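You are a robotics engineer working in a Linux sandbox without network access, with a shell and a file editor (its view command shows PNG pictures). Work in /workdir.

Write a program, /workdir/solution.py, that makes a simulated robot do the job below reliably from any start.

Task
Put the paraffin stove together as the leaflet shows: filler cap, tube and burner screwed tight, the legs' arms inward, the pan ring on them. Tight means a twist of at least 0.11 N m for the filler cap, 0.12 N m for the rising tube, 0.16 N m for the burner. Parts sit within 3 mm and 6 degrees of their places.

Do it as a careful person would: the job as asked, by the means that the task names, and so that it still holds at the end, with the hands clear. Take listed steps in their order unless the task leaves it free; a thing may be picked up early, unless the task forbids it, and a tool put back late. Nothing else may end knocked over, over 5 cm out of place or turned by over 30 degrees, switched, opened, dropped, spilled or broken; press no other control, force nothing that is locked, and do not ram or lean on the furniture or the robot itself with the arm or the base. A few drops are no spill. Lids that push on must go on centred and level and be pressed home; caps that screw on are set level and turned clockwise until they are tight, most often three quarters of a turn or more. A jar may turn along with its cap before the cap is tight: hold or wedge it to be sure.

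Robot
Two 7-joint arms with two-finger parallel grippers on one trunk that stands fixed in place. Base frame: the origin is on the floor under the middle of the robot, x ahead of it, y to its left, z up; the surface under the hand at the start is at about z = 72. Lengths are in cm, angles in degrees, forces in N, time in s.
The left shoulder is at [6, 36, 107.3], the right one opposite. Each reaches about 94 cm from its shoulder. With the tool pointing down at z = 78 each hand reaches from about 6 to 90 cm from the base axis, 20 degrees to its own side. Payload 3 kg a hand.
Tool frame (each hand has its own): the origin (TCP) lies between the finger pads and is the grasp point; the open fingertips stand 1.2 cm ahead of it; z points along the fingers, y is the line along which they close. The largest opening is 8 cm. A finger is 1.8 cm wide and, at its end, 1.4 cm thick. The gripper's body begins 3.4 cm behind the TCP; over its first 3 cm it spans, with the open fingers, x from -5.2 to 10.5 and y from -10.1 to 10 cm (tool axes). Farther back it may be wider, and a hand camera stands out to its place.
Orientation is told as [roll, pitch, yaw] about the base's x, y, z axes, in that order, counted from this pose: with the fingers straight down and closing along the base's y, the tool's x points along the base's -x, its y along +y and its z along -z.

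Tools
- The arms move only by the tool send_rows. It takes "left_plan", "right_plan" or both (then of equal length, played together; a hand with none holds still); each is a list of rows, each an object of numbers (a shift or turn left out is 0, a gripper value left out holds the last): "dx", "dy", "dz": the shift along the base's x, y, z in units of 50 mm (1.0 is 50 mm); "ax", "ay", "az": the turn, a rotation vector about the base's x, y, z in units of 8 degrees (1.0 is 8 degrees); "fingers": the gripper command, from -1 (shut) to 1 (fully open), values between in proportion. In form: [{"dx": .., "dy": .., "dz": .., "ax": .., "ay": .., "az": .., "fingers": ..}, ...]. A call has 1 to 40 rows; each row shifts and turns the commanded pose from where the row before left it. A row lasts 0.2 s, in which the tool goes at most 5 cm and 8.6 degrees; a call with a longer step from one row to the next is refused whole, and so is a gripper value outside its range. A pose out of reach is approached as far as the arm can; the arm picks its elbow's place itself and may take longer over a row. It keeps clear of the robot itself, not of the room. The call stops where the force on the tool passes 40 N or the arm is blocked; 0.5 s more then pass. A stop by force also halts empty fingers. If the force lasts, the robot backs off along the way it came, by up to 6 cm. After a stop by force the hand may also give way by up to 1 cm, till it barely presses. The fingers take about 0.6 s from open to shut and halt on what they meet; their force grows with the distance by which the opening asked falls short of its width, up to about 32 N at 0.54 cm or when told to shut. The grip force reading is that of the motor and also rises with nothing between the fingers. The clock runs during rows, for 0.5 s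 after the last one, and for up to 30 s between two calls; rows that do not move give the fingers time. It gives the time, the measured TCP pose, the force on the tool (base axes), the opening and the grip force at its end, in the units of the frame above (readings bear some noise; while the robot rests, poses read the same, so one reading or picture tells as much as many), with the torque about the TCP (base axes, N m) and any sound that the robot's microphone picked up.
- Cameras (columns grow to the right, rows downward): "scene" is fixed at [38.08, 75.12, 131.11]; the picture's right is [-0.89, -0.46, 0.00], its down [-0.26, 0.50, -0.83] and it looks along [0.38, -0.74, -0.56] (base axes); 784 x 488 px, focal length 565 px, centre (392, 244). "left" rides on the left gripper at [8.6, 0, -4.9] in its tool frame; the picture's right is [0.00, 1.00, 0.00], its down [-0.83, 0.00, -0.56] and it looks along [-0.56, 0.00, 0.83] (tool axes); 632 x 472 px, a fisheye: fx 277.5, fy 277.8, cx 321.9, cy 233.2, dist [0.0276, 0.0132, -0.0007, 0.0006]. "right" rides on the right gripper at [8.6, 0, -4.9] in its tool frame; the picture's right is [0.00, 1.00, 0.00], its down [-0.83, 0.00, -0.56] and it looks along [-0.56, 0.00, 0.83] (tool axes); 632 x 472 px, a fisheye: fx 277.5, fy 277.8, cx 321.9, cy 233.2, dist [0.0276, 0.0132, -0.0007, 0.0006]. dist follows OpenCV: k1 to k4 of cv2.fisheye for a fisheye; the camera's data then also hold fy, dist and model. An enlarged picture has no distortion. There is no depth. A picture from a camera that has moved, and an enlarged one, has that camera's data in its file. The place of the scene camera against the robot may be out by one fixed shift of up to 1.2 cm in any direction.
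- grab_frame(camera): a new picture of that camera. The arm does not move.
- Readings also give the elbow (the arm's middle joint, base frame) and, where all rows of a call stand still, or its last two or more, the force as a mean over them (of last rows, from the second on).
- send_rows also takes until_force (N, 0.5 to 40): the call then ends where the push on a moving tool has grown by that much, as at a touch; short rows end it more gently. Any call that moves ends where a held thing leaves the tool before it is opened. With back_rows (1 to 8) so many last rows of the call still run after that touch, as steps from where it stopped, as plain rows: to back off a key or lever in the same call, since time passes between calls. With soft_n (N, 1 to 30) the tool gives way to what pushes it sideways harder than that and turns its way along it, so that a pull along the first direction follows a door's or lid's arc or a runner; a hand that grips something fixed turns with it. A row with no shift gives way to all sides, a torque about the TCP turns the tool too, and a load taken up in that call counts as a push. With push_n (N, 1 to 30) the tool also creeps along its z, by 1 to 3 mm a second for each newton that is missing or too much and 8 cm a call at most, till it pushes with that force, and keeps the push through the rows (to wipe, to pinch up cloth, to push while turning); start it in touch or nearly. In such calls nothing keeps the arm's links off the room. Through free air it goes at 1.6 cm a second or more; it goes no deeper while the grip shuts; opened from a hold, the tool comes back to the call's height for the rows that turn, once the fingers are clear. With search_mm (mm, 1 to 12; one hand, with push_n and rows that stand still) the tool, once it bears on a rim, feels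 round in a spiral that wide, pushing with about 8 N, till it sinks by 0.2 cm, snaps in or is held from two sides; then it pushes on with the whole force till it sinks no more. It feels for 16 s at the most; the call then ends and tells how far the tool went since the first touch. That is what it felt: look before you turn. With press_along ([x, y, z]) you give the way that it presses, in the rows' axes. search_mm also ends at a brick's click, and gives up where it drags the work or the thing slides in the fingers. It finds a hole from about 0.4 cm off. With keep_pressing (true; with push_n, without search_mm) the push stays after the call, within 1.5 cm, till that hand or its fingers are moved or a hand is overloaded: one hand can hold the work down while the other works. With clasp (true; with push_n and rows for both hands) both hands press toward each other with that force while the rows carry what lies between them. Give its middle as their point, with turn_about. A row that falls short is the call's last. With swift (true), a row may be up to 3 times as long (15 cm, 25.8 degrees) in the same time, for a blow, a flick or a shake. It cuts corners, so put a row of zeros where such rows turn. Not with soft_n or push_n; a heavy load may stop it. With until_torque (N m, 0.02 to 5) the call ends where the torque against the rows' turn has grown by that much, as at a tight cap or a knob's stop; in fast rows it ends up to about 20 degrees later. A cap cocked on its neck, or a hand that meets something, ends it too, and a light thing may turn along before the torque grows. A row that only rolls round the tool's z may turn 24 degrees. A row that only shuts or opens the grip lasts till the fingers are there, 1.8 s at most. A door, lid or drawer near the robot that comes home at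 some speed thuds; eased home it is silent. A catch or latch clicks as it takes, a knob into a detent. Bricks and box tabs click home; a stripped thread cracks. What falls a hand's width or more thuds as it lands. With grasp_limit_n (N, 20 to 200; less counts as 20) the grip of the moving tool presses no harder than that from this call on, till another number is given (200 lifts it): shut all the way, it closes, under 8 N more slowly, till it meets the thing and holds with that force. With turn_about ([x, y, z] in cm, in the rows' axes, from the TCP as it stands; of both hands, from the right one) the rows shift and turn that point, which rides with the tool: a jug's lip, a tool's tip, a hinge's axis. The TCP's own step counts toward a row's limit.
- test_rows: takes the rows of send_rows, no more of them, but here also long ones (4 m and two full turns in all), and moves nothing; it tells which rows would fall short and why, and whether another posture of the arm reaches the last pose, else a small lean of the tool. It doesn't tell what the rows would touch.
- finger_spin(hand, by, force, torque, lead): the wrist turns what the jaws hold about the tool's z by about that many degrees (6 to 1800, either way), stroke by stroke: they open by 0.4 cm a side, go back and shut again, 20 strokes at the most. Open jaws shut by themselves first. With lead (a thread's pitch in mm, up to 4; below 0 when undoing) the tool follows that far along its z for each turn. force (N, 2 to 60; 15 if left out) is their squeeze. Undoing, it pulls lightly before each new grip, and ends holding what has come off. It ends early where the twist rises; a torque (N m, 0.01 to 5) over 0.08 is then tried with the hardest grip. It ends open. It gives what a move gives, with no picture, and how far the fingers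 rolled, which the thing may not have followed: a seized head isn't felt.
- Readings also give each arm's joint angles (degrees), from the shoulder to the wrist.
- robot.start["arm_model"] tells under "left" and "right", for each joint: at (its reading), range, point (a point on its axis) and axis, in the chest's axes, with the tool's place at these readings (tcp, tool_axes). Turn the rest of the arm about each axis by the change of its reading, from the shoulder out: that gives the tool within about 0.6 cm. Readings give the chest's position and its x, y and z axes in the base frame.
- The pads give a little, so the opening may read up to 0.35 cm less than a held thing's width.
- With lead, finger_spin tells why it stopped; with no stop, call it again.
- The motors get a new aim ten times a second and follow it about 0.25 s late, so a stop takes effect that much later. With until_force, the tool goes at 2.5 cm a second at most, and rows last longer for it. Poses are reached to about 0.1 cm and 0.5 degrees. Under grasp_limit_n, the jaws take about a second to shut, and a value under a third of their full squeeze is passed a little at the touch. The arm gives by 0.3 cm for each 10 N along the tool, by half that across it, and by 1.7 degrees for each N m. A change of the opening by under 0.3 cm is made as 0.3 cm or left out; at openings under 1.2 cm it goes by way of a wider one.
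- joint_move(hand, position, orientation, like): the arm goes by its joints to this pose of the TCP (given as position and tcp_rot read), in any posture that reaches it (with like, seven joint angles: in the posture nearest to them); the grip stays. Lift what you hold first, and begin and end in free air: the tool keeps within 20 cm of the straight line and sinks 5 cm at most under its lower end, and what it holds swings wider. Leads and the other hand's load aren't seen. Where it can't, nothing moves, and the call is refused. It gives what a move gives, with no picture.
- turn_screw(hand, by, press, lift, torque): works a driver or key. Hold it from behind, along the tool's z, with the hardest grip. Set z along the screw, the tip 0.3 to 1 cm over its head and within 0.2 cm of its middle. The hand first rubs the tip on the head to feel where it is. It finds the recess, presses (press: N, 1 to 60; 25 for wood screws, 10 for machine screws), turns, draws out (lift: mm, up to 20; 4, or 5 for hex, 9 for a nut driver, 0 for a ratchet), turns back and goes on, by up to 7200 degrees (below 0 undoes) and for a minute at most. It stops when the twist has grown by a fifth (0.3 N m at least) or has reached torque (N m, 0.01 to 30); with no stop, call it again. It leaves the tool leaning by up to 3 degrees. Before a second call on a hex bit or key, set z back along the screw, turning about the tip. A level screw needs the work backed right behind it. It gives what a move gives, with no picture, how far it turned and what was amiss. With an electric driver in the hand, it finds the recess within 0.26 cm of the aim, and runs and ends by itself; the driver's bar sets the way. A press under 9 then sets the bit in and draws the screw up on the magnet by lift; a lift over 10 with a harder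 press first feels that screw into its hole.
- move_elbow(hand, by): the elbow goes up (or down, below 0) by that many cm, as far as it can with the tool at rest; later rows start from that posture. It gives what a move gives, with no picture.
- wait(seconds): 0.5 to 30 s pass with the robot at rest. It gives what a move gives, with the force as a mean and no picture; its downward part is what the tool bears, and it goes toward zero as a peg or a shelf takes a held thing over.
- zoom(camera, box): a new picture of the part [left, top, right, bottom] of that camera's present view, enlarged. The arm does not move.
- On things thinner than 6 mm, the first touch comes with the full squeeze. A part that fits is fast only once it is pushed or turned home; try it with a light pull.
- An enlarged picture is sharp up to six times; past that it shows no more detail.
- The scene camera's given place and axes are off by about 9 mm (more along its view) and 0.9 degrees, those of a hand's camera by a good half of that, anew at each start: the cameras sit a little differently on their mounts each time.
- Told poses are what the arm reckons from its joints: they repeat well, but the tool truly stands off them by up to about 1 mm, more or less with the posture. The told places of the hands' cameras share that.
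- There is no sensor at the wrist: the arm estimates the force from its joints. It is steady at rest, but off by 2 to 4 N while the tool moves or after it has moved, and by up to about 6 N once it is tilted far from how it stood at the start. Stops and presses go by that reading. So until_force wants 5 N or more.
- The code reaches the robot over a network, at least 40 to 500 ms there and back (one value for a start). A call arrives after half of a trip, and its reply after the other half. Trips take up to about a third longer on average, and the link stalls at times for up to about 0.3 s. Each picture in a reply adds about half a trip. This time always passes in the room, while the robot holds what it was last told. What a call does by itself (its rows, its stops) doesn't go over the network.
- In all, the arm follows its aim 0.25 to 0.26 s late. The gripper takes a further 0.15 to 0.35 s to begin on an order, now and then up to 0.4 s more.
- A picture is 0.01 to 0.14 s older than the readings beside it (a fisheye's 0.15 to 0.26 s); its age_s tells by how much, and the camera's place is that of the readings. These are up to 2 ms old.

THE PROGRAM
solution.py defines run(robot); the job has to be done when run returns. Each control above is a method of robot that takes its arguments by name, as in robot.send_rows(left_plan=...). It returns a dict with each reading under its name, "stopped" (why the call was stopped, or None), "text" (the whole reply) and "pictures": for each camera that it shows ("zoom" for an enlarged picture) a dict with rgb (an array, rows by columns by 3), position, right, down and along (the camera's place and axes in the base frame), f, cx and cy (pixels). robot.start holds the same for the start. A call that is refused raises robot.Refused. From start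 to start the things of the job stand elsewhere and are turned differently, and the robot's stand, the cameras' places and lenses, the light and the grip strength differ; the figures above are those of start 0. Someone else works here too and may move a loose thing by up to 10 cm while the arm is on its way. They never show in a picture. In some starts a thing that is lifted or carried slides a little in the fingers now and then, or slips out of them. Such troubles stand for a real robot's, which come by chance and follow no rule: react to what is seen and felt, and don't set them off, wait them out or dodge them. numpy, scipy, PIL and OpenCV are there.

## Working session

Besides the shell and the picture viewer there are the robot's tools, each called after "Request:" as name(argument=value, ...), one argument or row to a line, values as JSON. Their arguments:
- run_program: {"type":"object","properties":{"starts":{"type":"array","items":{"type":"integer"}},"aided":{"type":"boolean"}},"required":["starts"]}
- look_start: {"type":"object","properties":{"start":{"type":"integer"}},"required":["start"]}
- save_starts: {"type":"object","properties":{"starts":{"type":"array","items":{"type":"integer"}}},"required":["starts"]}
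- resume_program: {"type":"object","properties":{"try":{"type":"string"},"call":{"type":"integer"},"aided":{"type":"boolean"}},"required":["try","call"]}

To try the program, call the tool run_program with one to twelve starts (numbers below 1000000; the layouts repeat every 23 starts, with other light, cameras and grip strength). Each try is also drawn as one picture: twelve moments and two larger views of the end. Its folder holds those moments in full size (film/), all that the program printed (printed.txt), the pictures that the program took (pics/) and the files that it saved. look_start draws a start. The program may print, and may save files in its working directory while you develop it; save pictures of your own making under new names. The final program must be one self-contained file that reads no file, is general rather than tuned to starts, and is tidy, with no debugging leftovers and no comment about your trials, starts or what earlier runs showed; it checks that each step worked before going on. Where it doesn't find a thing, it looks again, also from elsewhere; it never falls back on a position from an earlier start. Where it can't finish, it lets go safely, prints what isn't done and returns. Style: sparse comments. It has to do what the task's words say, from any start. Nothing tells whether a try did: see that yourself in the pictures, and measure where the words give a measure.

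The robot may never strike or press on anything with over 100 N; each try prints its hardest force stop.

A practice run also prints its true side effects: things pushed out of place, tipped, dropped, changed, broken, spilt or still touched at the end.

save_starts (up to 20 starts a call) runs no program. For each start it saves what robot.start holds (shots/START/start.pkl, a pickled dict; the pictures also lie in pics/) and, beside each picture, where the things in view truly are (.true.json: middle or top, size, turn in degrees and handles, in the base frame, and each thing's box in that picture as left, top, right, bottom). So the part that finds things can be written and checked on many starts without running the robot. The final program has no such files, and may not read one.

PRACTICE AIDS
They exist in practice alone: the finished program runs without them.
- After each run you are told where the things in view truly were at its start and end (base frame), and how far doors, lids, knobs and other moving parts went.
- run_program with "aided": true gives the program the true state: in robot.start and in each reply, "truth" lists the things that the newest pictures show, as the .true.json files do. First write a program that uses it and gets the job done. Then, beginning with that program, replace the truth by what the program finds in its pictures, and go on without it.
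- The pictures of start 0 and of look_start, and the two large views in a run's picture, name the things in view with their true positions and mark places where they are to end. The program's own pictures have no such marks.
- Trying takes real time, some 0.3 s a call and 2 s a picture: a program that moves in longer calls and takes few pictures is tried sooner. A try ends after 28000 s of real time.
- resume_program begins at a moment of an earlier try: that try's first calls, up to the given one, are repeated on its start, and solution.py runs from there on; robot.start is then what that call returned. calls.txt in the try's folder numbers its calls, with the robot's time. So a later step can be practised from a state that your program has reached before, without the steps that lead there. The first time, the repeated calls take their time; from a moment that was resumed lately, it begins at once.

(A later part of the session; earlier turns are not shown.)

```bash
cd /workdir/dev && ls -la && cat mk.sh && wc -l p*.py dbg.py e8.py && cat p0_head.py p1_vision.py
```

```text
total 192
drwxr-xr-x 2 agent agent  4096 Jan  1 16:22 .
drwxr-xr-x 7 agent agent  4096 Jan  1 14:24 ..
-rw-r--r-- 1 agent agent  2310 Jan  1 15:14 ba.py
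-rw-r--r-- 1 agent agent  4031 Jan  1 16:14 dbg.py
-rw-r--r-- 1 agent agent  3306 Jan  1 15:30 devtools.py
-rw-r--r-- 1 agent agent   705 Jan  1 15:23 dims_f.py
-rw-r--r-- 1 agent agent  1728 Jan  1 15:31 dims_l.py
-rw-r--r-- 1 agent agent  1769 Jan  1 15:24 dims_p.py
-rw-r--r-- 1 agent agent   986 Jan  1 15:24 dims_p2.py
-rw-r--r-- 1 agent agent  2059 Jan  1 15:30 dims_t.py
-rw-r--r-- 1 agent agent   549 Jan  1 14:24 e1.py
-rw-r--r-- 1 agent agent  1506 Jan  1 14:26 e2.py
-rw-r--r-- 1 agent agent  1863 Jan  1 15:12 e3.py
-rw-r--r-- 1 agent agent  2734 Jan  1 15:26 e4.py
-rw-r--r-- 1 agent agent  1223 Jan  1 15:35 e5.py
-rw-r--r-- 1 agent agent  1335 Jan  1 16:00 e6.py
-rw-r--r-- 1 agent agent   185 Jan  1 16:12 e7.py
-rw-r--r-- 1 agent agent  2585 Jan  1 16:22 e8.py
-rw-r--r-- 1 agent agent   620 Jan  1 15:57 lay.py
-rw-r--r-- 1 agent agent  3289 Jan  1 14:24 lib0.py
-rw-r--r-- 1 agent agent   180 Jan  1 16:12 mk.sh
-rw-r--r-- 1 agent agent  1273 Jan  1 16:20 mock.py
-rw-r--r-- 1 agent agent   573 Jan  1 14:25 mont.py
-rw-r--r-- 1 agent agent  1308 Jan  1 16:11 p0_head.py
-rw-r--r-- 1 agent agent 11260 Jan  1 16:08 p1_vision.py
-rw-r--r-- 1 agent agent  4119 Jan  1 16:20 p2_models.py
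-rw-r--r-- 1 agent agent  7319 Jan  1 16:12 p3_arm.py
-rw-r--r-- 1 agent agent  6903 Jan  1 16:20 p4_find.py
-rw-r--r-- 1 agent agent  6622 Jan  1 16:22 p5_plan.py
-rw-r--r-- 1 agent agent  9629 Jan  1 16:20 p6_bench.py
-rw-r--r-- 1 agent agent 15719 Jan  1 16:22 p7_job.py
-rw-r--r-- 1 agent agent  1334 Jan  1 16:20 t1.py
-rw-r--r-- 1 agent agent  1692 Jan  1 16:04 t2.py
-rw-r--r-- 1 agent agent  1612 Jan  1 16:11 t3.py
-rw-r--r-- 1 agent agent   761 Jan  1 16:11 t4.py
-rw-r--r-- 1 agent agent   793 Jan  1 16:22 t5.py
-rw-r--r-- 1 agent agent  1028 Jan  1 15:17 tri.py
cd /workdir/dev; cat p0_head.py p1_vision.py p2_models.py p3_arm.py p4_find.py p5_plan.py p6_bench.py "$@" > ../solution.py; python3 -c "exec(open('/workdir/solution.py').read())"
   65 p0_head.py
  239 p1_vision.py
   66 p2_models.py
  161 p3_arm.py
  143 p4_find.py
  131 p5_plan.py
  186 p6_bench.py
  309 p7_job.py
   76 dbg.py
   42 e8.py
 1418 total
"""Assembles the paraffin stove in the order of its leaflet. Lengths in cm, angles in degrees."""
import collections
import functools
import itertools

import cv2
import numpy as np
from scipy import ndimage
from scipy.spatial import cKDTree
from scipy.spatial.transform import Rotation

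EX, EY, EZ = np.eye(3)
DOWN = np.diag([-1.0, 1.0, -1.0])
TABLE = 72.0


def rot(vector):
    return Rotation.from_rotvec(np.asarray(vector, float), degrees=True).as_matrix()


def rotvec(R):
    return Rotation.from_matrix(R[..., :3, :3]).as_rotvec(degrees=True)


def pose(p=(0, 0, 0), R=np.eye(3)):
    T = np.eye(4)
    T[:3, :3], T[:3, 3] = R, p
    return T


def flat(x, y, z, yaw=0.0):
    return pose((x, y, z), rot(EZ * yaw))


def apply(T, P):
    return np.asarray(P, float) @ T[:3, :3].T + T[:3, 3]


def shifted(T, d):
    return pose(T[:3, 3] + d, T[:3, :3])


def nudged(T, twist):
    return pose(T[:3, 3] + twist[:3], rot(twist[3:]) @ T[:3, :3])


inv, norm = np.linalg.inv, np.linalg.norm


def unit(v):
    return v / np.maximum(norm(v, axis=-1, keepdims=True), 1e-12)


def heading(v):
    return np.degrees(np.arctan2(v[1], v[0]))


def angle(a, b):
    return np.degrees(np.arccos(np.clip(unit(a) @ unit(b), -1, 1)))


def wrap(a, period=360.0):
    return (a + period / 2) % period - period / 2


# ---------------------------------------------------------------- pictures and edge fitting

class View:
    """A picture with its camera's pose T (columns: right, down, along)."""

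    def __init__(self, picture, T):
        self.picture, self.T = picture, T
        self.eye = T[:3, 3]
        self.rgb = picture["rgb"]
        self.f = np.array([picture["f"], picture.get("fy", picture["f"])])
        self.centre = np.array([picture["cx"], picture["cy"]]) - 0.5
        self.dist = picture["dist"] if picture.get("model") == "fisheye" else None
        self.smooth = cv2.GaussianBlur(self.rgb.astype(np.float32), (0, 0), 0.7)

    def project(self, P):
        q = (P - self.eye) @ self.T[:3, :3]
        if self.dist is None:
            return self.centre + self.f * q[..., :2] / np.maximum(q[..., 2:], 0.1)
        r = np.maximum(norm(q[..., :2], axis=-1, keepdims=True), 1e-9)
        t = np.arctan2(r, q[..., 2:])
        k1, k2, k3, k4 = self.dist
        t2 = t * t
        return self.centre + self.f * q[..., :2] / r * t * (1 + t2 * (k1 + t2 * (k2 + t2 * (k3 + t2 * k4))))

    def inside(self, uv, margin=3):
        h, w = self.rgb.shape[:2]
        ok = (uv[..., 0] > margin) & (uv[..., 0] < w - 1 - margin) & (uv[..., 1] > margin) & (uv[..., 1] < h - 1 - margin)
        if self.dist is not None:
            ok &= norm(uv - self.centre, axis=-1) < 305
        return ok

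    def sample(self, uv):
        uv = uv.astype(np.float32)
        return cv2.remap(self.smooth, uv[..., 0], uv[..., 1], cv2.INTER_LINEAR, borderMode=cv2.BORDER_REPLICATE)

    def scale(self, P):
        """Pixels per cm at P."""
        return self.f[0] / norm(P - self.eye)

    def silhouette(self, faces):
        mask = np.zeros(self.rgb.shape[:2], np.uint8)
        ahead = ((faces - self.eye) @ self.T[:3, 2]).min(1) > 0.5
        for corners in np.rint(self.project(faces[ahead]) * 8).astype(np.int32):
            cv2.fillConvexPoly(mask, corners, 1, shift=3)
        return mask


class Mesh:
    """Solids as (vertices, faces); its creases and outline are the edges that a picture shows."""

    def __init__(self, *solids, wires=()):
        vertices, triangles, edges = [], [], []
        for V, faces in solids:
            base, sides = len(vertices), {}
            vertices += list(V)
            for face in faces:
                Q = V[list(face)]
                n = unit(np.cross(Q, np.roll(Q, -1, 0)).sum(0))
                triangles += [(base + face[0], base + a, base + b) for a, b in zip(face[1:], face[2:])]
                for a, b in zip(face, face[1:] + face[:1]):
                    sides.setdefault((min(a, b), max(a, b)), []).append(n)
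            edges += [(base + a, base + b, n[0], n[-1]) for (a, b), n in sides.items()]
        for a, b in wires:
            edges.append((len(vertices), len(vertices) + 1, np.zeros(3), np.zeros(3)))
            vertices += [a, b]
        self.V = np.array(vertices, float)
        self.triangles = np.array(triangles, int).reshape(-1, 3)
        self.a, self.b, self.n0, self.n1 = (np.array(column) for column in zip(*edges))
        self.wire = ~self.n0.any(1)
        self.crease = (self.n0 * self.n1).sum(1) < np.cos(np.radians(33))

    def faces_at(self, T):
        return apply(T, self.V)[self.triangles]

    def cloud(self):
        """Points all over the surface, about 0.4 cm apart."""
        points = []
        for a, b, c in self.V[self.triangles]:
            n = int(max(norm(b - a), norm(c - a), norm(c - b)) / 0.3) + 1
            i, j = np.triu_indices(n + 1)
            points.append(a + np.outer(i / n, b - a) + np.outer(1 - j / n, c - a))
        points = np.concatenate(points)
        return points[np.unique(np.rint(points / 0.4), axis=0, return_index=True)[1]]

    def edge_points(self, T, view, blockers=(), gap=7.0):
        """Evenly spaced visible edge points, as vertex pairs and the fractions between them."""
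        eye = apply(inv(T), view.eye)
        sight = eye - self.V[self.a]
        front0, front1 = (self.n0 * sight).sum(1) > 0, (self.n1 * sight).sum(1) > 0
        shown = np.flatnonzero((front0 != front1) | (self.crease & front0) | self.wire)
        V = apply(T, self.V)
        uv = view.project(V)
        length = np.minimum(norm(uv[self.a[shown]] - uv[self.b[shown]], axis=1), 900)
        ends = np.cumsum(length)
        at = np.arange(gap / 2, ends[-1], gap)
        k = np.searchsorted(ends, at)
        s = 1 - (ends[k] - at) / length[k]
        a, b, outline = self.a[shown[k]], self.b[shown[k]], (front0 != front1)[shown[k]] | self.wire[shown[k]]
        P = V[a] + s[:, None] * (V[b] - V[a])
        ok = view.inside(view.project(P)) & ((P - view.eye) @ view.T[:3, 2] > 1)
        ok[ok] = ~hidden(P[ok], view.eye, np.concatenate([V[self.triangles], *blockers]))
        return a[ok], b[ok], s[ok], outline[ok]


def hidden(P, eye, triangles):
    A = triangles - eye
    normal = np.cross(A[:, 1] - A[:, 0], A[:, 2] - A[:, 0])
    front = (normal * A[:, 0]).sum(1) < -1e-9
    A, normal, D = A[front], normal[front], P - eye
    hit = np.ones((len(P), len(A)), bool)
    for i in range(3):
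        hit &= D @ np.cross(A[:, i], A[:, (i + 1) % 3]).T <= 1e-9
    rows, cols = np.nonzero(hit)
    t = (normal[cols] * A[cols, 0]).sum(1) / np.minimum((normal[cols] * D[rows]).sum(1), -1e-12)
    out = np.zeros(len(P), bool)
    out[rows[(1 - t) * norm(D[rows], axis=1) > 0.04]] = True
    return out


def lathe(profile, sides=48, T=np.eye(4)):
    """Solid of revolution from (radius, height) pairs, counter-clockwise in that plane."""
    phi = (np.arange(sides) + 0.5) * 2 * np.pi / sides
    V, rings = [], []
    for r, z in profile:
        rings.append([len(V) + (i if r else 0) for i in range(sides)])
        V += [(r * np.cos(p), r * np.sin(p), z) for p in (phi if r else phi[:1])]
    if profile[0] == profile[-1]:
        rings[-1] = rings[0]
    faces = [list(dict.fromkeys([lo[i - 1], lo[i], hi[i], hi[i - 1]]))
             for lo, hi in zip(rings, rings[1:]) for i in range(sides)]
    return apply(T, V), faces


def stack(rectangles, T=np.eye(4)):
    """Solid through rectangles (half x, half y, height), closed at both ends."""
    V = [(sx * x, sy * y, z) for x, y, z in rectangles for sx, sy in ((1, 1), (-1, 1), (-1, -1), (1, -1))]
    top = len(V) - 4
    faces = [[k + (i + 3) % 4, k + i, k + 4 + i, k + 4 + (i + 3) % 4] for k in range(0, top, 4) for i in range(4)]
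    return apply(T, V), faces + [[3, 2, 1, 0], [top, top + 1, top + 2, top + 3]]


def box(low, high):
    low, high = np.array(low, float), np.array(high, float)
    x, y, z = (high - low) / 2
    return stack([(x, y, -z), (x, y, z)], pose((low + high) / 2))


def sheet(outline, half):
    """Flat part from its (x, z) outline, counter-clockwise, all of it in sight of its first corner."""
    n = len(outline)
    V = np.array([(x, y, z) for y in (-half, half) for x, z in outline])
    faces = [[i, (i - 1) % n, n + (i - 1) % n, n + i] for i in range(n)]
    return V, faces + [list(range(n)), [n] + list(range(2 * n - 1, n, -1))]


class Probe:
    """Edge strength of a picture along the normals of a mesh's edge points."""

    def __init__(self, mesh, T, view, reach, blockers=()):
        self.view, self.reach = view, reach
        gap = np.clip(0.1 * view.scale(T[:3, 3]), 3.0, 7.0)
        self.a, self.b, self.s, self.outline = mesh.edge_points(T, view, blockers, gap)
        V = apply(T, mesh.V)
        self.P = self.points(V)
        self.uv = view.project(self.P)
        along = unit(view.project(self.P + 0.02 * unit(V[self.b] - V[self.a])) - self.uv)
        self.normal = along[:, ::-1] * (1, -1)
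        self.steps = np.arange(-reach, reach + 1.0)
        self.slope = np.zeros((len(self.P), len(self.steps)))
        if len(self.P):
            line = self.uv[:, None] + self.normal[:, None] * np.arange(-reach - 1, reach + 2.0)[:, None]
            colour = sum(view.sample(line + k * along[:, None]) for k in (-2.4, -1.2, 0, 1.2, 2.4)) / 5
            self.slope = norm(colour[:, 2:] - colour[:, :-2], axis=2) / 2

    def points(self, V):
        return V[self.a] + self.s[:, None] * (V[self.b] - V[self.a])

    def offsets(self, P):
        return ((self.view.project(P) - self.uv) * self.normal).sum(-1)

    def jacobian(self, origin):
        arm = self.P - origin
        moves = [np.broadcast_to(e, arm.shape) for e in np.eye(3)] + [np.cross(e, arm) * np.pi / 180 for e in np.eye(3)]
        return np.stack([self.offsets(self.P + 0.01 * m) / 0.01 for m in moves], 1)

    def peaks(self):
        """Strength (0 to 1) and exact place of each local maximum."""
        g = self.slope
        left, right = np.roll(g, 1, 1), np.roll(g, -1, 1)
        top = (g >= left) & (g > right)
        top[:, [0, -1]] = False
        place = self.steps + np.where(top, 0.5 * (right - left) / np.maximum(2 * g - left - right, 1e-6), 0)
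        return top * g * g / (g * g + 9.0), place


def fit(mesh, T, views, spread, blockers=(), search=0.0):
    """Moves a mesh onto the edges in the views. spread is the doubt in x, y, z and the three turns;
    search (cm) first tries shifts that wide. Returns the pose and the share of edges that match."""
    spread = np.maximum(np.array(spread, float), 1e-4)
    scale = max(view.scale(T[:3, 3]) for view in views)

    def probes(reach):
        found = [Probe(mesh, T, view, reach, blockers) for view in views]
        J = np.concatenate([p.jacobian(T[:3, 3]) for p in found])
        strength, place = (np.concatenate(c) for c in zip(*(p.peaks() for p in found)))
        return J, strength, place

    if search:
        reach = int(search * scale * 1.3) + 6
        J, strength, _ = probes(reach)
        if len(J) < 12:
            return T, 0.0
        step = max(search / 14, 1.5 / scale)
        field = ndimage.gaussian_filter1d(strength, max(1.0, 0.6 * step * scale), axis=1)
        weak = np.linalg.eigh((J[:, :3] * spread[:3]).T @ (J[:, :3] * spread[:3]))[1]
        axes = [unit(spread[:3] * weak[:, i]) for i in (2, 1, 0)]
        ticks = np.arange(-search, search + 1e-6, step)
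        depths = np.linspace(-search, search, 7) if spread[:3].min() > 0.1 else [0.0]
        shifts = np.array(list(itertools.product(ticks, ticks, depths))) @ np.array(axes)
        index = np.clip(np.rint(shifts @ J[:, :3].T).astype(int) + reach, 0, 2 * reach)
        T = shifted(T, shifts[field[np.arange(len(J)), index].sum(1).argmax()])
    moved = np.zeros(6)
    for widths in ((7, 5, 4), (4, 3, 2.2), (2.2, 1.5, 1.2), (1.2, 1.0, 1.0)):
        J, strength, place = probes(int(2.5 * widths[0]) + 3)
        if len(J) < 12:
            return T, 0.0
        delta, rows = np.zeros(6), np.arange(len(J))
        for width in np.repeat(widths, 2):
            miss = place - (J @ delta)[:, None]
            pull = strength * np.exp(-0.5 * (miss / width) ** 2)
            best = pull.argmax(1)
            w = pull[rows, best] / (2.0 * width) ** 2
            delta = np.linalg.solve((J.T * w) @ J + np.diag(spread ** -2),
                                    (J.T * w) @ place[rows, best] - moved * spread ** -2)
        T, moved = nudged(T, delta), moved + delta
    return T, float((strength * np.exp(-0.5 * (miss / 1.5) ** 2)).max(1).mean())
```

```bash
cd /workdir/dev && cat p2_models.py p3_arm.py
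```

```text
# ---------------------------------------------------------------- shapes of the things

SOCKET_RADIUS, SOCKET_FLOOR, SOCKET_TOP, SOCKET_ANGLES = 7.04, 2.0, 5.0, (90, 210, 330)
FILLER_AT = (0.0, -4.3)


def tank_mesh():
    dome = [(4.58 + 1.61 * np.cos(t), 4.31 + 1.76 * np.sin(t)) for t in np.linspace(0, 1.4, 7)]
    pump = [(0, 0), (0.9, 0), (0.9, 1.25), (1.04, 1.25), (1.04, 2.06), (0.2, 2.06), (0.2, 3.2), (0.9, 3.34), (0.9, 3.55), (0, 3.8)]
    socket = [(0.83, 0.53, 0), (0.85, 0.55, SOCKET_TOP), (0.72, 0.42, SOCKET_TOP), (0.57, 0.27, 4.7)]
    return Mesh(
        lathe([(0, 1.26), (6.18, 1.26)] + dome + [(0, 6.5)]),
        lathe([(0, 6), (1.2, 6), (1.2, 7.0), (0.385, 7.0), (0.385, 7.85), (0.29, 8.0), (0, 8.0)], 24),
        lathe([(0, 5.3), (1.1, 5.3), (1.1, 7.2), (0.48, 7.2), (0.48, 7.92), (0.4, 8.1), (0, 8.1)], 24, pose((*FILLER_AT, 0))),
        lathe(pump, 20, flat(0, 0, 0, 30) @ pose((5.6, 0, 4.65), rot((0, 68, 0)))),
        *[stack(socket, flat(0, 0, 0, a) @ pose((SOCKET_RADIUS, 0, 0))) for a in SOCKET_ANGLES])


def pad_edges(opening):
    lines = []
    for side in (1, -1):
        for ends in (((0.741, 0.15, 1.083), (0.741, 0.85, 1.083)), ((0.865, 0.954, 0.85), (0.865, 0.954, -0.45)),
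                     ((0.78, 0.811, -0.584), (-0.72, 0.811, -0.584)), ((-0.807, 0.12, -0.584), (-0.807, 0.75, -0.584))):
            lines.append([(x, side * (opening / 2 + y), z) for x, y, z in ends])
    return Mesh(wires=lines)


def finger_faces(opening):
    """Slightly oversized fingers and palm, as what hides things from the hand's camera."""
    solids = [box((-2.2, -10.2, -10), (2.2, 10.2, -3.3))]
    for side in (1, -1):
        for low, high in (((-0.95, -0.04, -0.66), (0.95, 1.6, 1.3)), ((-1.0, 0.75, -1.6), (1.0, 2.4, -0.5)),
                          ((-1.1, 1.2, -3.4), (1.1, 2.9, -1.5))):
            y = sorted(side * (opening / 2 + v) for v in (low[1], high[1]))
            solids.append(box((low[0], y[0], low[2]), (high[0], y[1], high[2])))
    return Mesh(*solids).faces_at(np.eye(4))


PROFILES = {
    "filler cap": (12, [(0, 1.0), (0.52, 1.0), (0.52, 0), (1.1, 0), (1.1, 1.2), (0.8, 1.4), (0, 1.4)]),
    "rising tube": (12, [(0, 1.2), (0.43, 1.2), (0.43, 0.08), (0.52, 0), (1.1, 0), (1.1, 2.2), (0.75, 2.4), (0.75, 3.2),
                         (0.9, 3.2), (0.9, 3.4), (0.385, 3.4), (0.385, 4.5), (0.29, 4.7), (0, 4.7)]),
    "spirit cup": (48, [(0.45, 0), (2.0, 0), (2.2, 0.2), (2.2, 1.2), (2.05, 1.2), (2.05, 0.4), (1.9, 0.25), (0.45, 0.25), (0.45, 0)]),
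    "burner": (48, [(0, 1.2), (0.43, 1.2), (0.43, 0), (1.3, 0), (1.3, 1.6), (2.1, 2.1), (2.1, 3.2), (0.8, 3.2), (0.8, 3.85),
                    (0.65, 4.0), (0, 4.0)]),
    "inner cap": (48, [(0, 1.0), (0.9, 1.0), (0.9, 0), (1.25, 0), (1.25, 1.15), (1.1, 1.3), (0, 1.3)]),
    "outer cap": (48, [(0, 1.5), (1.4, 1.5), (1.4, 0), (1.8, 0), (1.8, 1.55), (1.4, 1.8), (0, 1.8)]),
    "pan ring": (48, [(4.8, 0), (6.2, 0), (6.2, 0.77), (4.8, 0.77), (4.8, 0)]),
}
MESHES = {name: Mesh(lathe(profile, sides)) for name, (sides, profile) in PROFILES.items()}
MESHES["tank"] = tank_mesh()
LEGS = ("first leg", "second leg", "third leg")
MESHES.update(dict.fromkeys(LEGS, Mesh(sheet([(-0.5, 14.1), (-0.5, 0), (0.5, 0), (0.5, 16), (-0.1, 16), (-0.5, 15.5),
                                              (-0.5, 15.2), (-3.4, 15.2), (-3.4, 14.7)], 0.2))))
SLOTS = [pose((0, y, 0.8)) for y in (-5.5, 0, 5.5)]
MESHES["holder"] = Mesh(box((-3, -8, 0), (3, 8, 0.8)),
                        *[stack([(1.4, 1.1, 0), (1.4, 1.1, 2.8), (0.68, 0.38, 2.8), (0.57, 0.27, 2.5)], T) for T in SLOTS])

SMALL = ("filler cap", "rising tube", "spirit cup", "burner", "inner cap", "outer cap")
ORDER = SMALL + LEGS + ("pan ring",)
SOCKETS = [flat(0, 0, 0, a) @ pose((SOCKET_RADIUS, 0, SOCKET_FLOOR)) for a in SOCKET_ANGLES]
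SEATS = {"filler cap": (*FILLER_AT, 7.2), "rising tube": (0, 0, 7.0), "spirit cup": (0, 0, 10.4), "burner": (0, 0, 10.65),
         "inner cap": (0, 0, 13.85), "outer cap": (0, 0, 13.85), "pan ring": (0, 0, 17.2)}
TINTS = {"inner cap": "cool", "outer cap": "dark", "pan ring": "dark", **dict.fromkeys(LEGS, "cool")}


# ---------------------------------------------------------------- one arm

SHOULDERS = {"left": np.array([6.0, 36.0, 107.3]), "right": np.array([6.0, -36.0, 107.3])}
ROLL_RANGE = {"left": (-195.0, 105.0), "right": (-105.0, 195.0)}
FULL_REACH = 71.9


def wrist(side, p, z):
    """Distance from the shoulder to the wrist, and the way from the tool's axis to the wrist."""
    to_shoulder = SHOULDERS[side] - (p - 20.7 * z)
    way = unit(to_shoulder - (to_shoulder @ z) * z)
    return norm(to_shoulder - 8.8 * way), way


def roll_of(side, T):
    """The last joint's angle, roughly, counted anticlockwise from above."""
    z, way = T[:3, 2], wrist(side, T[:3, 3], T[:3, 2])[1]
    middle = np.mean(ROLL_RANGE[side])
    return middle + wrap(np.degrees(np.arctan2(-np.cross(way, T[:3, 0]) @ z, way @ T[:3, 0])) - middle)


def with_roll(side, p, z, roll):
    x = rot(-z * roll) @ wrist(side, p, z)[1]
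    return pose(p, np.column_stack([x, np.cross(z, x), z]))


class Arm:
    def __init__(self, robot, side, readings):
        self.robot, self.side, self.readings = robot, side, readings
        self.aim = self.T
        picture = self.call("grab_frame", camera=side)["pictures"][side]
        self.mount = inv(self.T) @ pose(picture["position"], Rotation.from_matrix(
            np.column_stack([picture["right"], picture["down"], picture["along"]])).as_matrix())
        self.lens = View(picture, np.eye(4))

    def reading(self, name):
        return np.array(self.readings[f"{self.side}_{name}"], float)

    @property
    def T(self):
        return pose(self.reading("position"), Rotation.from_euler("xyz", self.reading("tcp_rot"), degrees=True).as_matrix() @ DOWN)

    @property
    def opening(self):
        return float(self.reading("opening"))

    def call(self, name, **arguments):
        reply = getattr(self.robot, name)(**arguments)
        self.readings.update(reply)
        return reply

    def rows(self, poses, opening=None):
        rows, last = [], self.aim
        for T in poses:
            step = np.r_[(T[:3, 3] - last[:3, 3]) / 5, rotvec(T[:3, :3] @ last[:3, :3].T) / 8]
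            rows.append(dict(zip(("dx", "dy", "dz", "ax", "ay", "az"), map(float, step))))
            last = T
        if opening is not None:
            rows[0]["fingers"] = float(np.clip(opening / 4 - 1, -1, 1))
        return rows

    def follow(self, poses, opening=None, **options):
        """Sends the tool through the poses; returns why it stopped early, if it did."""
        for i in range(0, len(poses), 40):
            part = poses[i:i + 40]
            stopped = self.call("send_rows", **{f"{self.side}_plan": self.rows(part, opening)}, **options)["stopped"]
            off = inv(part[-1]) @ self.T
            self.aim = self.T if stopped or norm(off[:3, 3]) > 1.0 or norm(rotvec(off)) > 4 else part[-1]
            if stopped:
                return stopped
        return None

    def between(self, A, B, step=4.0, turn=7.5):
        """Poses from A to B on a straight line, the last joint keeping within its range."""
        rolls = roll_of(self.side, A), roll_of(self.side, B)

        def at(s):
            p = A[:3, 3] + s * (B[:3, 3] - A[:3, 3])
            return with_roll(self.side, p, unit(A[:3, 2] + s * (B[:3, 2] - A[:3, 2])), rolls[0] + s * (rolls[1] - rolls[0]))

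        def straight(s):
            return nudged(A, s * np.r_[B[:3, 3] - A[:3, 3], rotvec(B[:3, :3] @ A[:3, :3].T)])

        if abs(rolls[1] - rolls[0]) < 60:
            at = straight
        count = max(1, int(np.ceil(norm(B[:3, 3] - A[:3, 3]) / step)))
        while True:
            poses = [at(s) for s in np.linspace(0, 1, count + 1)]
            widest = max(norm(rotvec(P[:3, :3] @ Q[:3, :3].T)) for P, Q in zip(poses, poses[1:]))
            if widest <= turn:
                return poses[1:]
            count = max(count + 1, int(count * widest / turn))

    def go(self, *targets, opening=None, step=4.0, turn=7.5, **options):
        poses = []
        for T in targets:
            poses += self.between(poses[-1] if poses else self.aim, T, step, turn)
        return self.follow(poses, opening, **options)

    def settle(self, target):
        """Takes out the last fraction of a millimetre that the joints' friction leaves."""
        for _ in range(3):
            miss = np.r_[target[:3, 3] - self.T[:3, 3], rotvec(target[:3, :3] @ self.T[:3, :3].T)]
            if norm(miss[:2]) < 0.03 and norm(miss[3:]) < 0.3:
                break
            self.follow([nudged(self.aim, 0.8 * miss)])

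    def can_reach(self, *targets):
        poses = [self.aim]
        for T in targets:
            poses += self.between(poses[-1], T, 25, 60)
        return "fall short" not in self.robot.test_rows(**{f"{self.side}_plan": self.rows(poses[1:41])})["text"]

    def grip(self, opening, **options):
        self.follow([self.aim], opening, **options)

    def frame(self):
        return View(self.call("grab_frame", camera=self.side)["pictures"][self.side], self.T @ self.mount)

    def look(self, point, radius):
        """An enlarged picture of a ball around a point in the base frame."""
        camera = self.T @ self.mount
        q = apply(inv(camera), point)
        u, v = self.lens.project(q) + 0.5
        half = float(np.clip(self.lens.f[0] * np.arcsin(min(radius / norm(q), 0.8)), 53, 200))
        u, v = float(np.clip(u, half, 632 - half)), float(np.clip(v, half, 472 - half))
        reply = self.call("zoom", camera=self.side, box=[u - half, v - half, u + half, v + half])
        return View(reply["pictures"]["zoom"], camera)

    def blockers(self):
        return apply(self.T, finger_faces(self.opening))

    def calibrate(self):
        """Finds the camera's true seat on the hand from its view of the open finger pads."""
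        T, half = self.T, self.opening / 2
        self.mount = pose(-pad_shift(View(self.frame().picture, self.mount), half)) @ self.mount
        views = [self.look(apply(T, (0, side * (half + 0.5), 0.2)), 1.9) for side in (1, -1)]
        pads, doubt = pad_edges(self.opening), (1, 1, 1, 1.5, 1.5, 1.5)
        found, score = fit(pads, fit(pads, T, views, doubt, search=0.3)[0], views, doubt)
        if score > 0.7:
            self.mount = inv(found) @ T @ self.mount
        return score


def pad_shift(view, half):
    """Where the dark pads seem to be in the tool's frame, to a millimetre or so."""
    along, across = (-0.4, 0, 0.4, 0.8), (-0.6, 0, 0.6)
    dark = [(0.865, y, z) for y in (0.45, 0.83) for z in along] + [(x, y, -0.584) for x in across for y in (0.2, 0.68)]
    light = ([(0.865, 1.1, z) for z in along] + [(x, 0.96, -0.6) for x in across]
             + [(0.85, y, 1.28) for y in (0.3, 0.7)] + [(-1.1, y, -0.584) for y in (0.2, 0.6)])
    P = np.array([(x, side * (half + y), z) for x, y, z in dark + light for side in (1, -1)])
    sign = np.repeat([-1 / len(dark)] * len(dark) + [1 / len(light)] * len(light), 2)
    level = 0.45 * np.median(view.smooth[100:400, 100:530])
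    best = np.zeros(3)
    for ticks in (np.arange(-2.1, 2.11, 0.14), np.arange(-0.2, 0.21, 0.04)):
        shifts = best + np.array(list(itertools.product(ticks, repeat=3)))
        grey = view.sample(view.project(shifts[:, None] + P)).mean(-1)
        best = shifts[(np.tanh(2.5 * (grey / level - 1)) @ sign).argmax()]
    return best
```

```bash
cd /workdir/dev && cat p4_find.py p5_plan.py
```

```text
# ---------------------------------------------------------------- finding things on the table

CELL = 0.25
GRID = np.stack(np.meshgrid(np.arange(44, 108, CELL), np.arange(-60, 66, CELL), TABLE, indexing="ij"), -1)[:, :, 0]
LYING, UPSIDE_DOWN = rot((0, 90, 0)), rot((180, 0, 0))


def middle(name):
    V = MESHES[name].V
    return np.array([0, 0, V[:, 2].max() / 2])


def resting(name, R, x=0.0, y=0.0):
    """Pose of a thing that rests on the table, turned by R, with its middle over (x, y)."""
    centre = R @ middle(name)
    return pose((x - centre[0], y - centre[1], TABLE - (MESHES[name].V @ R[2]).min()), R)


def postures(name, fallen):
    """The ways in which a thing may rest, each as the list of its headings."""
    def headings(R, span, step):
        return [rot(EZ * a) @ R for a in range(0, span, step)]

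    if name == "tank":
        return [headings(np.eye(3), 360, 4)]
    if name == "holder":
        return [headings(np.eye(3), 180, 6)]
    if name in LEGS:
        return [headings(rot((side, 0, 0)), 360, 4) for side in (90, -90) if fallen]
    ways = [[np.eye(3)]]
    if name in SMALL and (fallen or name == "rising tube"):
        ways.append(headings(LYING, 360, 15))
    if fallen and name not in ("rising tube", "burner", "pan ring"):
        ways.append([UPSIDE_DOWN])
    return ways


def grown(mask, radius):
    return cv2.dilate(mask, cv2.getStructuringElement(cv2.MORPH_ELLIPSE, (2 * int(radius) + 1,) * 2))


@functools.cache
def stencils(name, fallen):
    """For each resting pose, the outline from above as a filter: positive on the thing, negative around it."""
    half = int((norm(MESHES[name].V - middle(name), axis=1).max() + 1) / CELL)
    out = []
    for turns in postures(name, fallen):
        out.append([])
        for R in turns:
            mask = np.zeros((2 * half + 1,) * 2, np.uint8)
            for corners in np.rint((MESHES[name].faces_at(resting(name, R))[..., 1::-1] / CELL + half) * 8):
                cv2.fillConvexPoly(mask, corners.astype(np.int32), 1, shift=3)
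            rim = grown(mask, 0.8 / CELL) - mask
            out[-1].append((R, np.float32(mask / mask.sum() - rim / rim.sum())))
    return out


class Overview:
    """A wide picture, sorted by how its colours differ from the table's."""

    def __init__(self, view, fingers):
        self.view, self.fingers, self.known = view, fingers, {}
        self.clear = 1 - grown(view.silhouette(fingers), 6)
        logs = np.log(view.smooth + 4)
        top = self.chart(self.clear, 0) * (abs(GRID[..., 0] - 74) < 14) * (abs(GRID[..., 1]) < 48) > 0.5
        warmth, light = (c - np.median(self.chart(c, 0)[top]) for c in (logs[..., 0] - logs[..., 2], logs[..., 1]))
        warm = np.clip((warmth - 0.09) / 0.14, 0, 1)
        self.tints = {"warm": warm, "cool": np.clip((-warmth - 0.05) / 0.09, 0, 1),
                      "dark": np.clip((-light - 0.45) / 0.35, 0, 1) * (1 - warm)}

    def chart(self, image, height):
        """The image redrawn on a level plane at that height over the table."""
        uv = np.float32(self.view.project(GRID + EZ * height))
        return cv2.remap(np.float32(image), uv[..., 0], uv[..., 1], cv2.INTER_LINEAR)

    def cover(self, name, T):
        faces = MESHES[name].faces_at(T)
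        self.known[name] = faces, grown(self.view.silhouette(faces), 2)

    def blockers(self, name):
        return [self.fingers] + [faces for other, (faces, _) in self.known.items() if other != name]

    def open_for(self, name):
        masks = [mask for other, (_, mask) in self.known.items() if other != name]
        return self.clear & (1 - np.maximum.reduce(masks)) if masks else self.clear

    def share_seen(self, name, T):
        uv = self.view.project(apply(T, MESHES[name].cloud))
        u, v = np.int32(uv[self.view.inside(uv)]).T
        return self.open_for(name)[v, u].sum() / len(uv)

    def contrast(self, name, T):
        """How much more of the thing's own colour lies within its outline than around it."""
        mask, seen = self.view.silhouette(MESHES[name].faces_at(T)), self.open_for(name)
        rim = grown(mask, 0.6 * self.view.scale(T[:3, 3])) - mask
        within, around = (self.tints[TINTS.get(name, "warm")][(m & seen) > 0] for m in (mask, rim))
        return within.mean() - around.mean() if len(within) and len(around) else 0.0

    def refit(self, name, T, search=0.8):
        T, score = fit(MESHES[name], T, [self.view], (0.6, 0.6, 0.02, 0, 0, 6), self.blockers(name), search)
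        return score * self.contrast(name, T), name, T

    def guesses(self, name, fallen):
        """Rated poses in which the thing could be what the picture shows."""
        tint = self.tints[TINTS.get(name, "warm")] * self.open_for(name)
        for posture in stencils(name, fallen):
            height = apply(resting(name, posture[0][0]), middle(name))[2] - TABLE
            chart = self.chart(tint, 0.8 if name == "holder" else height)
            match = np.array([cv2.filter2D(chart, -1, stencil) for _, stencil in posture])
            best = match.max(0)
            peaks = np.argwhere((best == ndimage.maximum_filter(best, 13)) & (best > max(0.35, best.max() - 0.35)))
            for i, j in sorted(peaks, key=lambda at: -best[tuple(at)])[:4]:
                T = resting(name, posture[match[:, i, j].argmax()][0], *GRID[i, j, :2])
                if self.share_seen(name, T) < (0.9 if name == "tank" else 0.7):
                    continue
                guess = self.refit(name, T, 1.5 if name == "tank" else 0.8)
                yield guess
                if len(posture) > 1:
                    turns = [resting(name, R, *apply(guess[2], middle(name))[:2]) for R, _ in posture]
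                    score = np.array([self.contrast(name, T) for T in turns])
                    tops = np.flatnonzero((score >= np.roll(score, 1)) & (score >= np.roll(score, -1)))
                    for k in sorted(tops, key=lambda k: -score[k])[:3]:
                        yield self.refit(name, turns[k])

    def bare_table(self):
        return self.chart(self.clear * (np.maximum.reduce(list(self.tints.values())) < 0.3), 0) > 0.5

    def leaflet_foot(self):
        """The frame of the line where the table's colour gives way to paper, with x pointing behind it."""
        paper, table = self.chart(self.clear * self.tints["cool"], 0), self.bare_table()
        best = 0.0, None
        for x, yaw in itertools.product(np.arange(84, 105, 0.5), range(-12, 13, 2)):
            T = flat(x, 5, TABLE, yaw)
            before, behind = (cells(apply(T, np.outer(np.arange(-18, 19), EY) + EX * d)) for d in (-0.7, 0.7))
            best = max(best, ((table[before] * paper[behind]).mean(), T), key=lambda b: b[0])
        return best


def cells(P):
    index = np.rint((P[..., :2] - GRID[0, 0, :2]) / CELL).astype(int)
    return tuple(np.moveaxis(np.clip(index, 0, np.array(GRID.shape[:2]) - 1), -1, 0))


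# ---------------------------------------------------------------- choosing grips and ways

SCREWED = ("filler cap", "rising tube", "burner")
BITES = {"filler cap": (0.7, 2.13), "rising tube": (1.8, 2.13), "spirit cup": (0.7, 4.4), "burner": (3.0, 4.2),
         "inner cap": (0.7, 2.5), "outer cap": (1.0, 3.6)}
TILTS = (0, 15, -15, 25, -25, 35, -35, 42, -42, 48, -48, 90, -90, 138, -138, 180)
PAD_CORNERS = np.array([(x, 0, 1.25) for x in (-0.88, 0.88)])
BACK_OFF = 5.0
SPIN_RADIUS = 12.6

Plan = collections.namedtuple("Plan", "cost side grip width start goal")


def holds(name):
    """Where the fingers may take a thing: a frame whose y is the closing line, the width there and a cost."""
    if name in SMALL:
        return [(pose((0, 0, BITES[name][0])), BITES[name][1], 0.0)]
    if name == "pan ring":
        return [(flat(0, 5.6, 0.4, turn), 1.41, 0.0) for turn in (0, 180)]
    if name == "tank":
        return [(S @ flat(out, 0, 2.8, turn), 1.1, out) for S in SOCKETS for out in (0.28, 0.8) for turn in (0, 180)]
    return ([(flat(0, 0, 14.6, turn), 0.4, 0.0) for turn in (0, 180)]
            + [(flat(0, 0, z, turn), 1.0, 2.0) for turn in (90, 270) for z in (12.0, 9.0)])


def spins(name, T):
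    """The poses that the thing can't be told from, as far as their y is level."""
    if name not in SMALL and name != "pan ring":
        return [T]
    step = 30 if PROFILES[name][0] == 12 else 15
    turned = [T @ flat(0, 0, 0, a) for a in range(0, 360, step)]
    limit = max(0.1, min(abs(S[2, 1]) for S in turned) + 0.01)
    return [S for S in turned if abs(S[2, 1]) < limit]


def hand_boxes(opening, swept=0.0):
    boxes = [((-3.2, -10.3, -11), (3.2, 10.3, -3.4)), ((0, -2.4, -9.2), (11.3, 2.4, -3.9)),
             ((-5.4, -3, -9), (0, 3, -4.3)), ((-5, -5, -25), (5, 5, -9))]
    for x, near, far, back, tip in ((1.1, 1.0, 2.7, -3.4, -1.8), (1.0, 0.7, 2.1, -1.8, -0.6), (0.88, 0, 1.45, -0.6, 1.25)):
        boxes += [((-x, opening / 2 + near, back), (x, opening / 2 + far, tip)),
                  ((-x, -opening / 2 - far, back), (x, -opening / 2 - near, tip))]
    return np.array(boxes) - [(0, 0, swept), (0, 0, 0)]


def box_gaps(T, boxes, cloud):
    local = np.float32(apply(inv(T), cloud))
    local = local[((local > boxes[:, 0].min(0) - 3) & (local < boxes[:, 1].max(0) + 3)).all(1), None]
    outside = np.maximum(np.maximum(np.float32(boxes[:, 0]) - local, local - np.float32(boxes[:, 1])), 0)
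    return np.sqrt((outside * outside).sum(-1).min(0, initial=9.0))


class Room:
    """The table and a cloud of points on all that a hand must keep clear of."""

    def __init__(self, cloud):
        self.cloud, self.tree = cloud, cKDTree(cloud)

    def gaps(self, side, T, boxes):
        """Clearance of the forearm and of each of the hand's boxes, from the things and from the table."""
        joint = T[:3, 3] - 20.7 * T[:3, 2]
        length, way = wrist(side, T[:3, 3], T[:3, 2])
        across = np.cross(way, T[:3, 2])
        joint = joint + 8.8 * way
        rise = 0.5 * np.sqrt(max(0.0, 1 - (length / FULL_REACH) ** 2))
        forearm = unit(unit(SHOULDERS[side] - joint) + EZ * rise)
        balls = np.array([joint + a * forearm + b * across for a in (0, 8, 16, 24) for b in (-4, 4)])
        things = np.r_[self.tree.query(balls)[0].min() - 6, box_gaps(T, boxes, self.cloud)]
        lowest = apply(T, boxes.mean(1))[:, 2] - (boxes[:, 1] - boxes[:, 0]) / 2 @ abs(T[2, :3])
        return things, np.r_[balls[:, 2].min() - 6, lowest] - TABLE

    def cost(self, side, T, boxes):
        """How awkward a pose is for the arm; infinite where it can't be taken."""
        spare = FULL_REACH - wrist(side, T[:3, 3], T[:3, 2])[0]
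        low, high = ROLL_RANGE[side]
        play = min(roll_of(side, T) - low, high - roll_of(side, T))
        if spare < 1.2 or play < 0:
            return np.inf
        things, table = self.gaps(side, T, boxes)
        if min(things[:5].min(), table[:5].min()) < 0.5 or min(things.min(), table.min()) < 0.08:
            return np.inf
        near = np.r_[np.minimum(things, table)[:5] / 2.5, things[5:] / 0.8]
        return ((np.clip(1 - near, 0, 1) ** 2).sum() * 2 + 2 * max(0, 1 - spare / 6) ** 2 + max(0, 1 - play / 50) ** 2
                + abs(roll_of(side, T)) / 400 + (angle(T[:3, 2], -EZ) / 45) ** 2)


def raised(name, grip, T):
    """The grip, moved up just enough for the fingertips to clear what the thing rests on in the pose T."""
    up = T[2, :3]
    height = (apply(grip, PAD_CORNERS) @ up).min() - (MESHES[name].V @ up).min()
    return shifted(grip, up * max(0.0, (0.12 if name in LEGS else 0.17) - height))


def plans(name, T, goals, here, there, tilts=TILTS):
    """The ways to take a thing at T and put it at one of the goals, best first."""
    found, own = [], MESHES[name].cloud
    starts, ends = spins(name, T), [S for goal in goals for S in spins(name, goal)]
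    for (hold, width, extra), tilt in itertools.product(holds(name), tilts):
        grip = hold @ pose(R=rot(EY * tilt) @ DOWN)
        from_above = [[S for S in poses if (S @ grip)[2, 2] < -0.55] for poses in (starts, ends)]
        if not all(from_above):
            continue
        for poses in from_above:
            grip = raised(name, grip, poses[0])
        if box_gaps(grip, hand_boxes(width + 0.6, BACK_OFF), own).min() < 0.12:
            continue
        taking, leaving = hand_boxes(width + 1.4, BACK_OFF), hand_boxes(width + 0.8, BACK_OFF)
        for side in SHOULDERS:
            picks = [(here.cost(side, S @ grip, taking), S) for S in from_above[0]]
            picks = [p for p in picks if p[0] < np.inf]
            places = [(there.cost(side, S @ grip, leaving), S) for S in from_above[1]] if picks else []
            pairs = [(a + b + extra + abs(roll_of(side, A @ grip) - roll_of(side, B @ grip)) / 300, A, B)
                     for a, A in sorted(picks, key=first)[:4] for b, B in sorted(places, key=first)[:4] if b < np.inf]
            found += [Plan(cost, side, grip, width, A, B) for cost, A, B in sorted(pairs, key=first)[:2]]
    return sorted(found, key=first)


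def first(items):
    return items[0]


def strain(side, P):
    """By how much an arm with its fingers straight down would reach past its easy range at the points P."""
    return np.maximum(norm(P[..., :2] - SHOULDERS[side][:2], axis=-1) - 73, 0)


def view_pose(point, distance, elevation, azimuth):
    """The tool's pose from which its camera looks straight at a point."""
    R = rot(EZ * azimuth) @ rot(EY * (elevation - 55.8)) @ DOWN
    return pose(np.array(point) - R @ (distance * np.array([-0.562, 0, 0.827]) + (8.6, 0, -4.9)), R)
```

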